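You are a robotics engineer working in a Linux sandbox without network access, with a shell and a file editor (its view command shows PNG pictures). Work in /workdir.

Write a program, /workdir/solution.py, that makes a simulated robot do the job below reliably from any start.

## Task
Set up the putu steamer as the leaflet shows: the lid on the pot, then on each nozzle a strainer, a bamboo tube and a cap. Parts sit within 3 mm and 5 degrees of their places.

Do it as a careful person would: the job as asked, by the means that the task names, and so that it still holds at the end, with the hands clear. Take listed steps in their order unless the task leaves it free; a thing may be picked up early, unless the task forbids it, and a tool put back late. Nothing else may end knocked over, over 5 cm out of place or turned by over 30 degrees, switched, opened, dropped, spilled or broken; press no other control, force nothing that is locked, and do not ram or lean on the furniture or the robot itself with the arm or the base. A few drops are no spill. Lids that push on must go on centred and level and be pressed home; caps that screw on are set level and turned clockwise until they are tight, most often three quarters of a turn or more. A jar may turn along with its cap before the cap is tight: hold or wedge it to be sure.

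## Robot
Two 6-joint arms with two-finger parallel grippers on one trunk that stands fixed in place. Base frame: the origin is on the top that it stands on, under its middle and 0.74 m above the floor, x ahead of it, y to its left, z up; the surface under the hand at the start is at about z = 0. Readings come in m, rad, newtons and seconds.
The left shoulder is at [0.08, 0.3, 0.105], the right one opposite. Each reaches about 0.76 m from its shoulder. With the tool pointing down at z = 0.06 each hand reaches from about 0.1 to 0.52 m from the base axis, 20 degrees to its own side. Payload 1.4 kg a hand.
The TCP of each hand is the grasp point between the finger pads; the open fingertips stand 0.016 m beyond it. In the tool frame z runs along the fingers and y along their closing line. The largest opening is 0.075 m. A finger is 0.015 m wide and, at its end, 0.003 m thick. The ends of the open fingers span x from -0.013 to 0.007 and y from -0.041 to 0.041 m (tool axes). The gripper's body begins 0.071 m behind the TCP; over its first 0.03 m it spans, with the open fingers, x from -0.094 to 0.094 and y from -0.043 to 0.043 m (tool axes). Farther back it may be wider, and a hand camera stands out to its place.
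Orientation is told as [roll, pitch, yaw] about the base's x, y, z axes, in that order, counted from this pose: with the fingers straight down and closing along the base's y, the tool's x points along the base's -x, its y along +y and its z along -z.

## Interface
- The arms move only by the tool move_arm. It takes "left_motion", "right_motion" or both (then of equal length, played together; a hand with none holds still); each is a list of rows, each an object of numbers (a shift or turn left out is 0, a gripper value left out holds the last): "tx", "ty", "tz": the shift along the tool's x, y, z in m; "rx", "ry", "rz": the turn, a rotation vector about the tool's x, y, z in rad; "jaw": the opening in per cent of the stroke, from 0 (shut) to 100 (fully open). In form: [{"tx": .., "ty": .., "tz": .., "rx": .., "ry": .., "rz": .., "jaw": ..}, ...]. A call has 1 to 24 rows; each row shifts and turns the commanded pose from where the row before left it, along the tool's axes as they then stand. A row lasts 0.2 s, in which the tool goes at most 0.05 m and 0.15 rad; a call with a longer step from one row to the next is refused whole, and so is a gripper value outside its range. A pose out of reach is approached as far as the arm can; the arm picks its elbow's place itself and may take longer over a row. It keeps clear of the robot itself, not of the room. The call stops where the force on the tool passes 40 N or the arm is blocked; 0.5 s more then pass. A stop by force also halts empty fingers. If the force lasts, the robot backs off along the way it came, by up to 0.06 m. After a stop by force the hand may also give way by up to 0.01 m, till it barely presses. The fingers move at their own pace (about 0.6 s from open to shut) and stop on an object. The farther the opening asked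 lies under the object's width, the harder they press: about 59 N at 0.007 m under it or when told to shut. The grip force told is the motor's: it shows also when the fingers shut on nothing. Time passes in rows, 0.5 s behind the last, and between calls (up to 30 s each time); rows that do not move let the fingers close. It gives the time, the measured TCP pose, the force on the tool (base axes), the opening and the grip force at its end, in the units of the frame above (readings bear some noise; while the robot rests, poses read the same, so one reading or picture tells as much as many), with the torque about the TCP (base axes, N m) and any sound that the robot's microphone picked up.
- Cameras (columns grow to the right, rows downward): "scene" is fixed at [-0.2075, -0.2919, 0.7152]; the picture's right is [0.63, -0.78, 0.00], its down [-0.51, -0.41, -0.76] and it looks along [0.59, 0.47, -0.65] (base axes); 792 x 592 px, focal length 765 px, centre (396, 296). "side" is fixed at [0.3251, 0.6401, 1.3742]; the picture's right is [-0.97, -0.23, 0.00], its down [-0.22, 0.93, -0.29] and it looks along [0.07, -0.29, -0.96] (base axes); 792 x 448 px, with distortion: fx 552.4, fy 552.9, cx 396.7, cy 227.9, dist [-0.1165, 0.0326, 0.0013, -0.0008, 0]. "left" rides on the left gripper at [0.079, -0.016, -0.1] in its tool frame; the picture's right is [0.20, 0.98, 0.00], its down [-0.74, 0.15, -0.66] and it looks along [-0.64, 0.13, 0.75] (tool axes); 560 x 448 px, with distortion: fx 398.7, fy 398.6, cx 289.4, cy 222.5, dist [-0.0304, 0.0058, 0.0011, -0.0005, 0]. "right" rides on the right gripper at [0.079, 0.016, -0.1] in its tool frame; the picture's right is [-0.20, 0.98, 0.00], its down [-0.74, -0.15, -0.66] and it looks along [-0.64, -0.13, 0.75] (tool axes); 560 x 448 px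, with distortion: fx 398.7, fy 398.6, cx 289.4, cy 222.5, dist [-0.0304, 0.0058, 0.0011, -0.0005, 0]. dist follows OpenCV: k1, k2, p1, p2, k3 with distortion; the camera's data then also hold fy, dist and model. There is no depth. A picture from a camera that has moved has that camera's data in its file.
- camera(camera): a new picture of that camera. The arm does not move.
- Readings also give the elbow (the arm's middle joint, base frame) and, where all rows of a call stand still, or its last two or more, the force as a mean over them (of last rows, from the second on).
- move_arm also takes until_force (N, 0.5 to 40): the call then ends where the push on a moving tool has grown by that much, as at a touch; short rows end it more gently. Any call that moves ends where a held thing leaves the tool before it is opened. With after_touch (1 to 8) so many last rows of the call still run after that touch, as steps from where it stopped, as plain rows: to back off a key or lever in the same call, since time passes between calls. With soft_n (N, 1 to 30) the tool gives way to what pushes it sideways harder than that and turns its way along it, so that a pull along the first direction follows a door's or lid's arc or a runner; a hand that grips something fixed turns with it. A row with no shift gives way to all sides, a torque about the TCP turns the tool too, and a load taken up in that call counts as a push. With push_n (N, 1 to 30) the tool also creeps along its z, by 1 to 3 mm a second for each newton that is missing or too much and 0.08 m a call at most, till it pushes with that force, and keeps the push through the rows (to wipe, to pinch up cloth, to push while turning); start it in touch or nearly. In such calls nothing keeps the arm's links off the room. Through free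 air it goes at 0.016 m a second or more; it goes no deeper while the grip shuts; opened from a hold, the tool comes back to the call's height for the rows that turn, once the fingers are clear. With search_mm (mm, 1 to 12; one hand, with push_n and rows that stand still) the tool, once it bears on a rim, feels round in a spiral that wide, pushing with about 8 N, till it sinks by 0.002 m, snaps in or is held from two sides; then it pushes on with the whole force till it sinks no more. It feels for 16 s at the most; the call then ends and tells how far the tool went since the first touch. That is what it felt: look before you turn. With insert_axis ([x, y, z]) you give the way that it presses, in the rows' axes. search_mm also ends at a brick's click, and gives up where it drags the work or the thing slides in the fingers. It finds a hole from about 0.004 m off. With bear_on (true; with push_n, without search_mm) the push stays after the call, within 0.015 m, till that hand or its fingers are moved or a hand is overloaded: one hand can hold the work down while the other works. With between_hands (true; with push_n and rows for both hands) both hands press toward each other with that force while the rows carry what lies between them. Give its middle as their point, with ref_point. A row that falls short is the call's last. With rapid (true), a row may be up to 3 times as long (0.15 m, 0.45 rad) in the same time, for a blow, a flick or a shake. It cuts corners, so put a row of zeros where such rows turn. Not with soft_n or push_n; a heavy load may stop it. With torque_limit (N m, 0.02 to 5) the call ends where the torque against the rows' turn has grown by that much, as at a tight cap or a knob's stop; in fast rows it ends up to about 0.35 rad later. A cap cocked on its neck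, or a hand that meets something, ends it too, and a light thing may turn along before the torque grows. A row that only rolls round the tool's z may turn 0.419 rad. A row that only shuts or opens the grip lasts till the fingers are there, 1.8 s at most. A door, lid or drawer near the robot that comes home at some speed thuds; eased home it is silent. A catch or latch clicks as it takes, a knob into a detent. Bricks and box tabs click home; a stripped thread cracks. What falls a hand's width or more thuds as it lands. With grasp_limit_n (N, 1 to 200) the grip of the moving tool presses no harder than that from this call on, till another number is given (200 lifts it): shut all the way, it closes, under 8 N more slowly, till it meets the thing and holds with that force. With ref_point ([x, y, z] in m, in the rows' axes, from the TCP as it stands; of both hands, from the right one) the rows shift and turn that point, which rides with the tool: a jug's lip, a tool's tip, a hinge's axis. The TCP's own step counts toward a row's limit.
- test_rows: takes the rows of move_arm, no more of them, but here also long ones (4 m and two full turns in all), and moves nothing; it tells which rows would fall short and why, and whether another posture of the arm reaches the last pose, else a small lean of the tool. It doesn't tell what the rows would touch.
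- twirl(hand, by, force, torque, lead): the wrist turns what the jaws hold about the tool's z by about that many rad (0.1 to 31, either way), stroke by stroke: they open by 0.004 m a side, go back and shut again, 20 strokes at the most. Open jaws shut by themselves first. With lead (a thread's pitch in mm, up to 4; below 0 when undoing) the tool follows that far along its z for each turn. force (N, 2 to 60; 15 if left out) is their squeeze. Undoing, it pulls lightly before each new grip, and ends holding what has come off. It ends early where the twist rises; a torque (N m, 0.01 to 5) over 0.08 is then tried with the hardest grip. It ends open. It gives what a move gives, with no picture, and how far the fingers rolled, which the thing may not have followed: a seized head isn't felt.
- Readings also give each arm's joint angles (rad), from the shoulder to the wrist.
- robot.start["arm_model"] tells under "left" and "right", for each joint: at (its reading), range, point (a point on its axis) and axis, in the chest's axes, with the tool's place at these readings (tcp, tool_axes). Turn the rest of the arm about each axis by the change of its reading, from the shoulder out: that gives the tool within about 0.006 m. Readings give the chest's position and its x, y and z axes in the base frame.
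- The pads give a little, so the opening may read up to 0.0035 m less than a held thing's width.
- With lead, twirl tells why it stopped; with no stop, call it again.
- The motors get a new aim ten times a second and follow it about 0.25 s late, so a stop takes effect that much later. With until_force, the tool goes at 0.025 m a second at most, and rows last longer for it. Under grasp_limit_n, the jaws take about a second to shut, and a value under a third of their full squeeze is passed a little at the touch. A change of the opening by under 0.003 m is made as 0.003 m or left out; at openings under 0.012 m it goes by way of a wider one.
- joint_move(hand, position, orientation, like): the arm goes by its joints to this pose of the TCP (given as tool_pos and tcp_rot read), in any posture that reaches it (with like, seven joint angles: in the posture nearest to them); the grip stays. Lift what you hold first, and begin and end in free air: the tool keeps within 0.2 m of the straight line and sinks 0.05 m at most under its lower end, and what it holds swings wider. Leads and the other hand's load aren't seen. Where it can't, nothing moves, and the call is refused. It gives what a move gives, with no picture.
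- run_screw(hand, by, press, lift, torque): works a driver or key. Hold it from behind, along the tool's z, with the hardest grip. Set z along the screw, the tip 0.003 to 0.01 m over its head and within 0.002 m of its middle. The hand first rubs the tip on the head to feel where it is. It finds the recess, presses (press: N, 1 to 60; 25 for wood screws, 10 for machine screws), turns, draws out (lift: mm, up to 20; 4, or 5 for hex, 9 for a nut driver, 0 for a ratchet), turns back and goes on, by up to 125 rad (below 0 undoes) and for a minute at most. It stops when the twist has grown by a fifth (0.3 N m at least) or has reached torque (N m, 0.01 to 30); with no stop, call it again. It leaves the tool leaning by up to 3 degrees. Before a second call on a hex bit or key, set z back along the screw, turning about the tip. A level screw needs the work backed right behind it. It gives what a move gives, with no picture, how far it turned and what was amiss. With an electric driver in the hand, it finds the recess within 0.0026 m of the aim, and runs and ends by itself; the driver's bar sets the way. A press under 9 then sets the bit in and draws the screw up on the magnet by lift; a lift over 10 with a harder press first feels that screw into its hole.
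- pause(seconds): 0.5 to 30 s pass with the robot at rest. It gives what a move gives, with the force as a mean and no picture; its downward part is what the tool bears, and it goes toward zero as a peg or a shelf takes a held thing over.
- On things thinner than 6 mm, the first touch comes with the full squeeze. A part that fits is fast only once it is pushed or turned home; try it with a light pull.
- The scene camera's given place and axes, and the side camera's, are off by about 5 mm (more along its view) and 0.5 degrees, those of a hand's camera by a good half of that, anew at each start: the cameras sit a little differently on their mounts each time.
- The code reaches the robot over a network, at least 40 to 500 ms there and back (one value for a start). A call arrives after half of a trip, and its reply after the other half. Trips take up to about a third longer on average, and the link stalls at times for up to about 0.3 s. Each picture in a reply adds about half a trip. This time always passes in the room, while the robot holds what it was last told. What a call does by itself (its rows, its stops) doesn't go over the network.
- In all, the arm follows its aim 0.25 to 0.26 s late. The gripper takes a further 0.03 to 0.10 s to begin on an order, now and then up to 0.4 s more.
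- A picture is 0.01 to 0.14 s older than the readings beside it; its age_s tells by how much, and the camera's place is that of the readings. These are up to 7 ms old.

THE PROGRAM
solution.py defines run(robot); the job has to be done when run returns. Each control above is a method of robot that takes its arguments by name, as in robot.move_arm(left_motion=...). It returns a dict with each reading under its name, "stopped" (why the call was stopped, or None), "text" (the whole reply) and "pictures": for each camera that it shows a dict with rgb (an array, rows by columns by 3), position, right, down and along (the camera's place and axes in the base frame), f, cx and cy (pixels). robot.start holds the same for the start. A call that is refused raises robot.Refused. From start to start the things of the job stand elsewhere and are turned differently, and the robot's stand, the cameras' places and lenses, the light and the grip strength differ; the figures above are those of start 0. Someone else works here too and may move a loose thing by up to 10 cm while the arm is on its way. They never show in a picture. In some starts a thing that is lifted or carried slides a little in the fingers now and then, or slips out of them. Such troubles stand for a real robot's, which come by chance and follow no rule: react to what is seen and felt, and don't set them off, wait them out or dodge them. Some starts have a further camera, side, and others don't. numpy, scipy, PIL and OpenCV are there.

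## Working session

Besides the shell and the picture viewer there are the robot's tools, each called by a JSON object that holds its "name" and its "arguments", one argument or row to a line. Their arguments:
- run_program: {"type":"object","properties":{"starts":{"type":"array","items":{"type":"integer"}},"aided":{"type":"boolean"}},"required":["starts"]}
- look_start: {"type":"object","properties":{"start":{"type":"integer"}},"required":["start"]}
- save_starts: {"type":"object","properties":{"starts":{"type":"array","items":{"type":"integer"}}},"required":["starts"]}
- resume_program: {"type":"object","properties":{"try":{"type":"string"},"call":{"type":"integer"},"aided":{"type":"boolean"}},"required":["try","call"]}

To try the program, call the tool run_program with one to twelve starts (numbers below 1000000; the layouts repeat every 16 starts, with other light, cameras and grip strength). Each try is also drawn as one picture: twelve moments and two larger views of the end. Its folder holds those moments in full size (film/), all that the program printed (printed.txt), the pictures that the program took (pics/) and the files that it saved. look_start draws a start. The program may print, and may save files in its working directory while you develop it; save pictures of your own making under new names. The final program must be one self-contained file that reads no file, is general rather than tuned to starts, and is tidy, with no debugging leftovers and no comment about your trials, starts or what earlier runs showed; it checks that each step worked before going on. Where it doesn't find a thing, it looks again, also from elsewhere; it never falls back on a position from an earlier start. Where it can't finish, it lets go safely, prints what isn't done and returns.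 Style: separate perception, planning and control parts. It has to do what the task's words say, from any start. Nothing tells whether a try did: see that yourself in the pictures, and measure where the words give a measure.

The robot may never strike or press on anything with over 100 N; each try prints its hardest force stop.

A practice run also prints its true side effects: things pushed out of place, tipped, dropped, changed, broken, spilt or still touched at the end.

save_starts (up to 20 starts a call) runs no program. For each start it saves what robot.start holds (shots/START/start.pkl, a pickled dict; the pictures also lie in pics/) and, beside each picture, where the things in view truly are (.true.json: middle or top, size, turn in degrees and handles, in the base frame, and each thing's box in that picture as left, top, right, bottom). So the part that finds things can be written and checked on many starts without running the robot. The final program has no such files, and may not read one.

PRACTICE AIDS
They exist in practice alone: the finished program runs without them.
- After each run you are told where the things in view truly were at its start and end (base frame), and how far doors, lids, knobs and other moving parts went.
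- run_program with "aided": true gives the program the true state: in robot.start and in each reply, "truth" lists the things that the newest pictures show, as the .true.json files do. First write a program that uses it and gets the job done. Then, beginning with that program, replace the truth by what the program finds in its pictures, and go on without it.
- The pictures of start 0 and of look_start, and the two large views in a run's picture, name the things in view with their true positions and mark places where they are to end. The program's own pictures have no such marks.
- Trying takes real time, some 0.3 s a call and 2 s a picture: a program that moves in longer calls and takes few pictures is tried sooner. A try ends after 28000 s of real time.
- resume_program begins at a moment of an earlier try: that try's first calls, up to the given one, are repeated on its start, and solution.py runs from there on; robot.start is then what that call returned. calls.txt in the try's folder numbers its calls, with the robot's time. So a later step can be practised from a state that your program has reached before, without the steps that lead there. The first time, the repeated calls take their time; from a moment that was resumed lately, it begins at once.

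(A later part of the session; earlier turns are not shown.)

View /workdir/v/a.png

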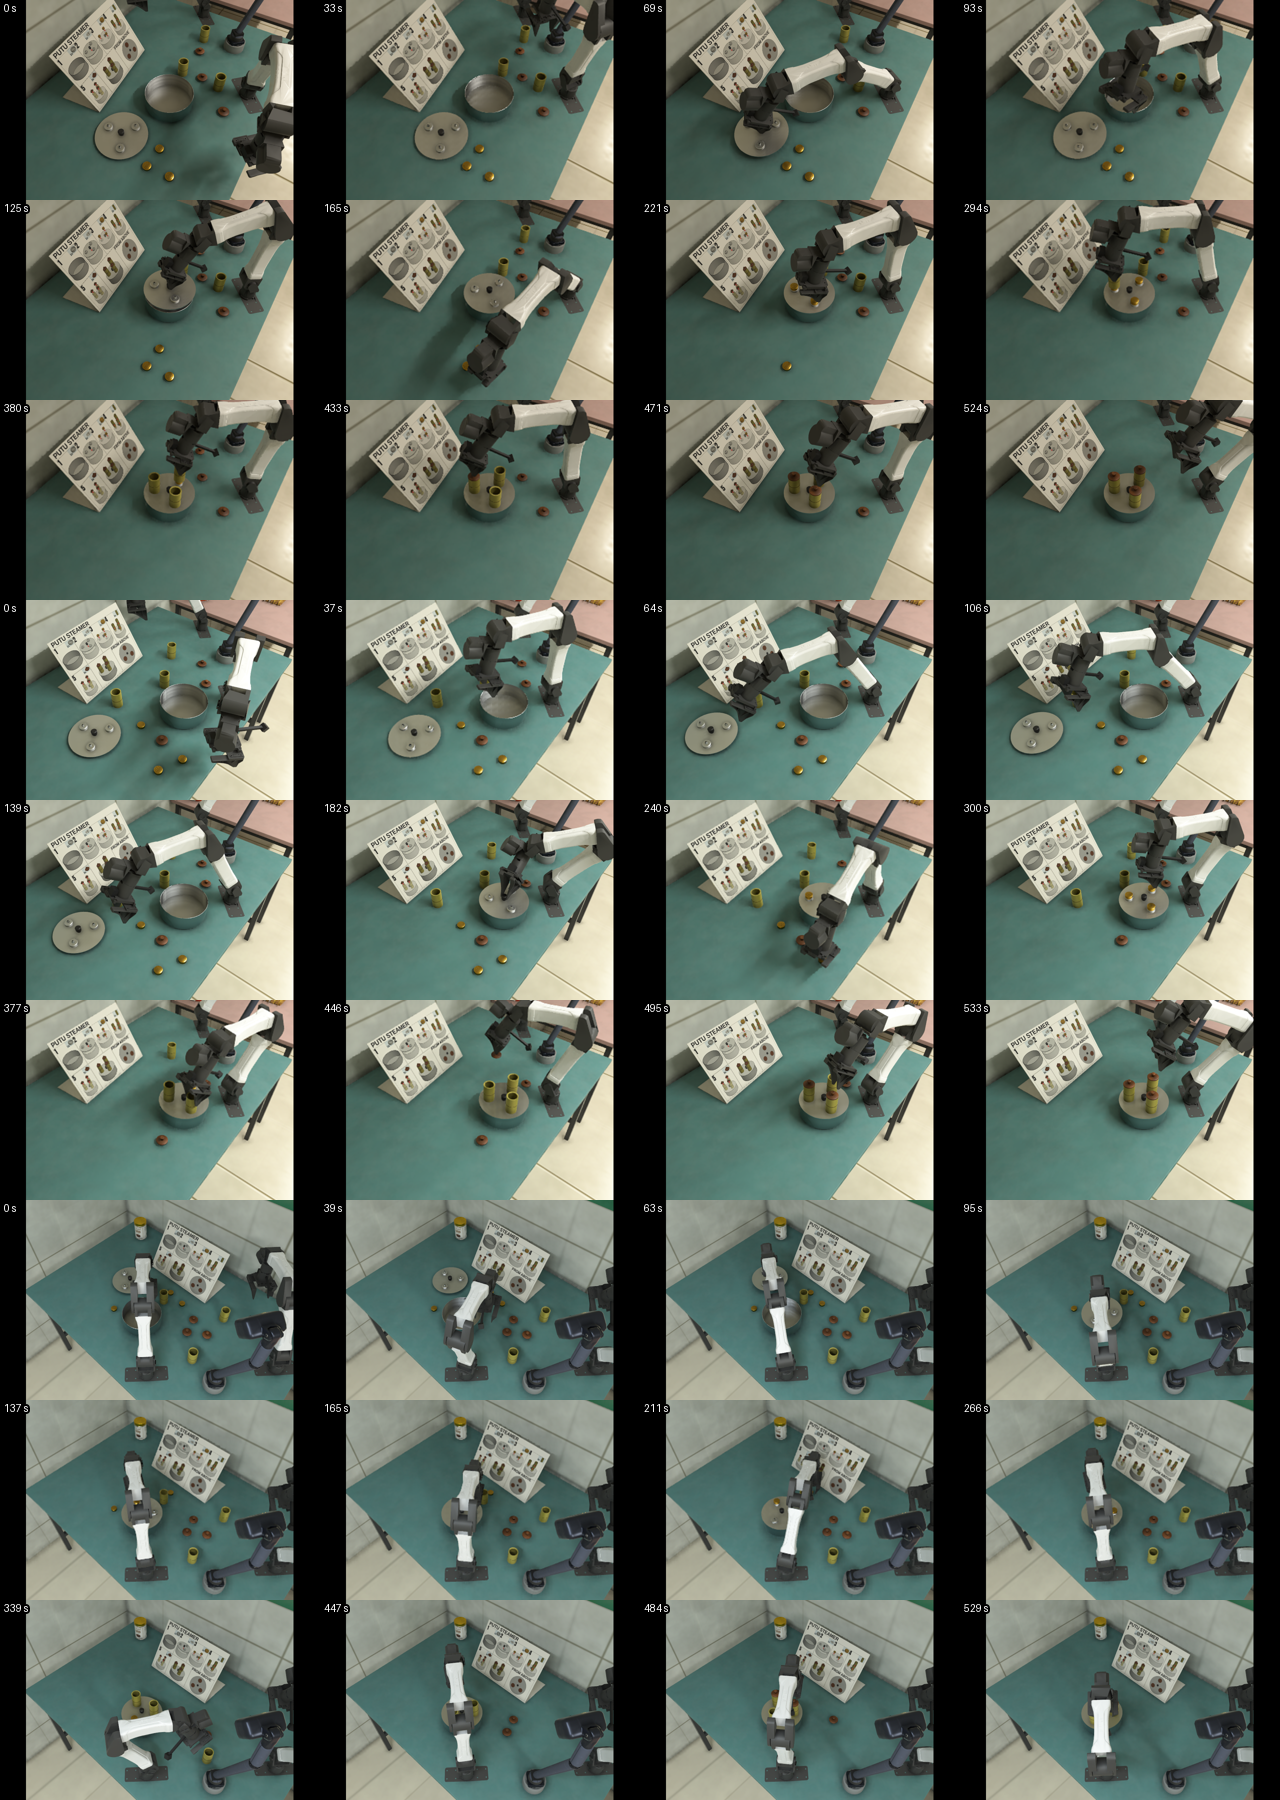

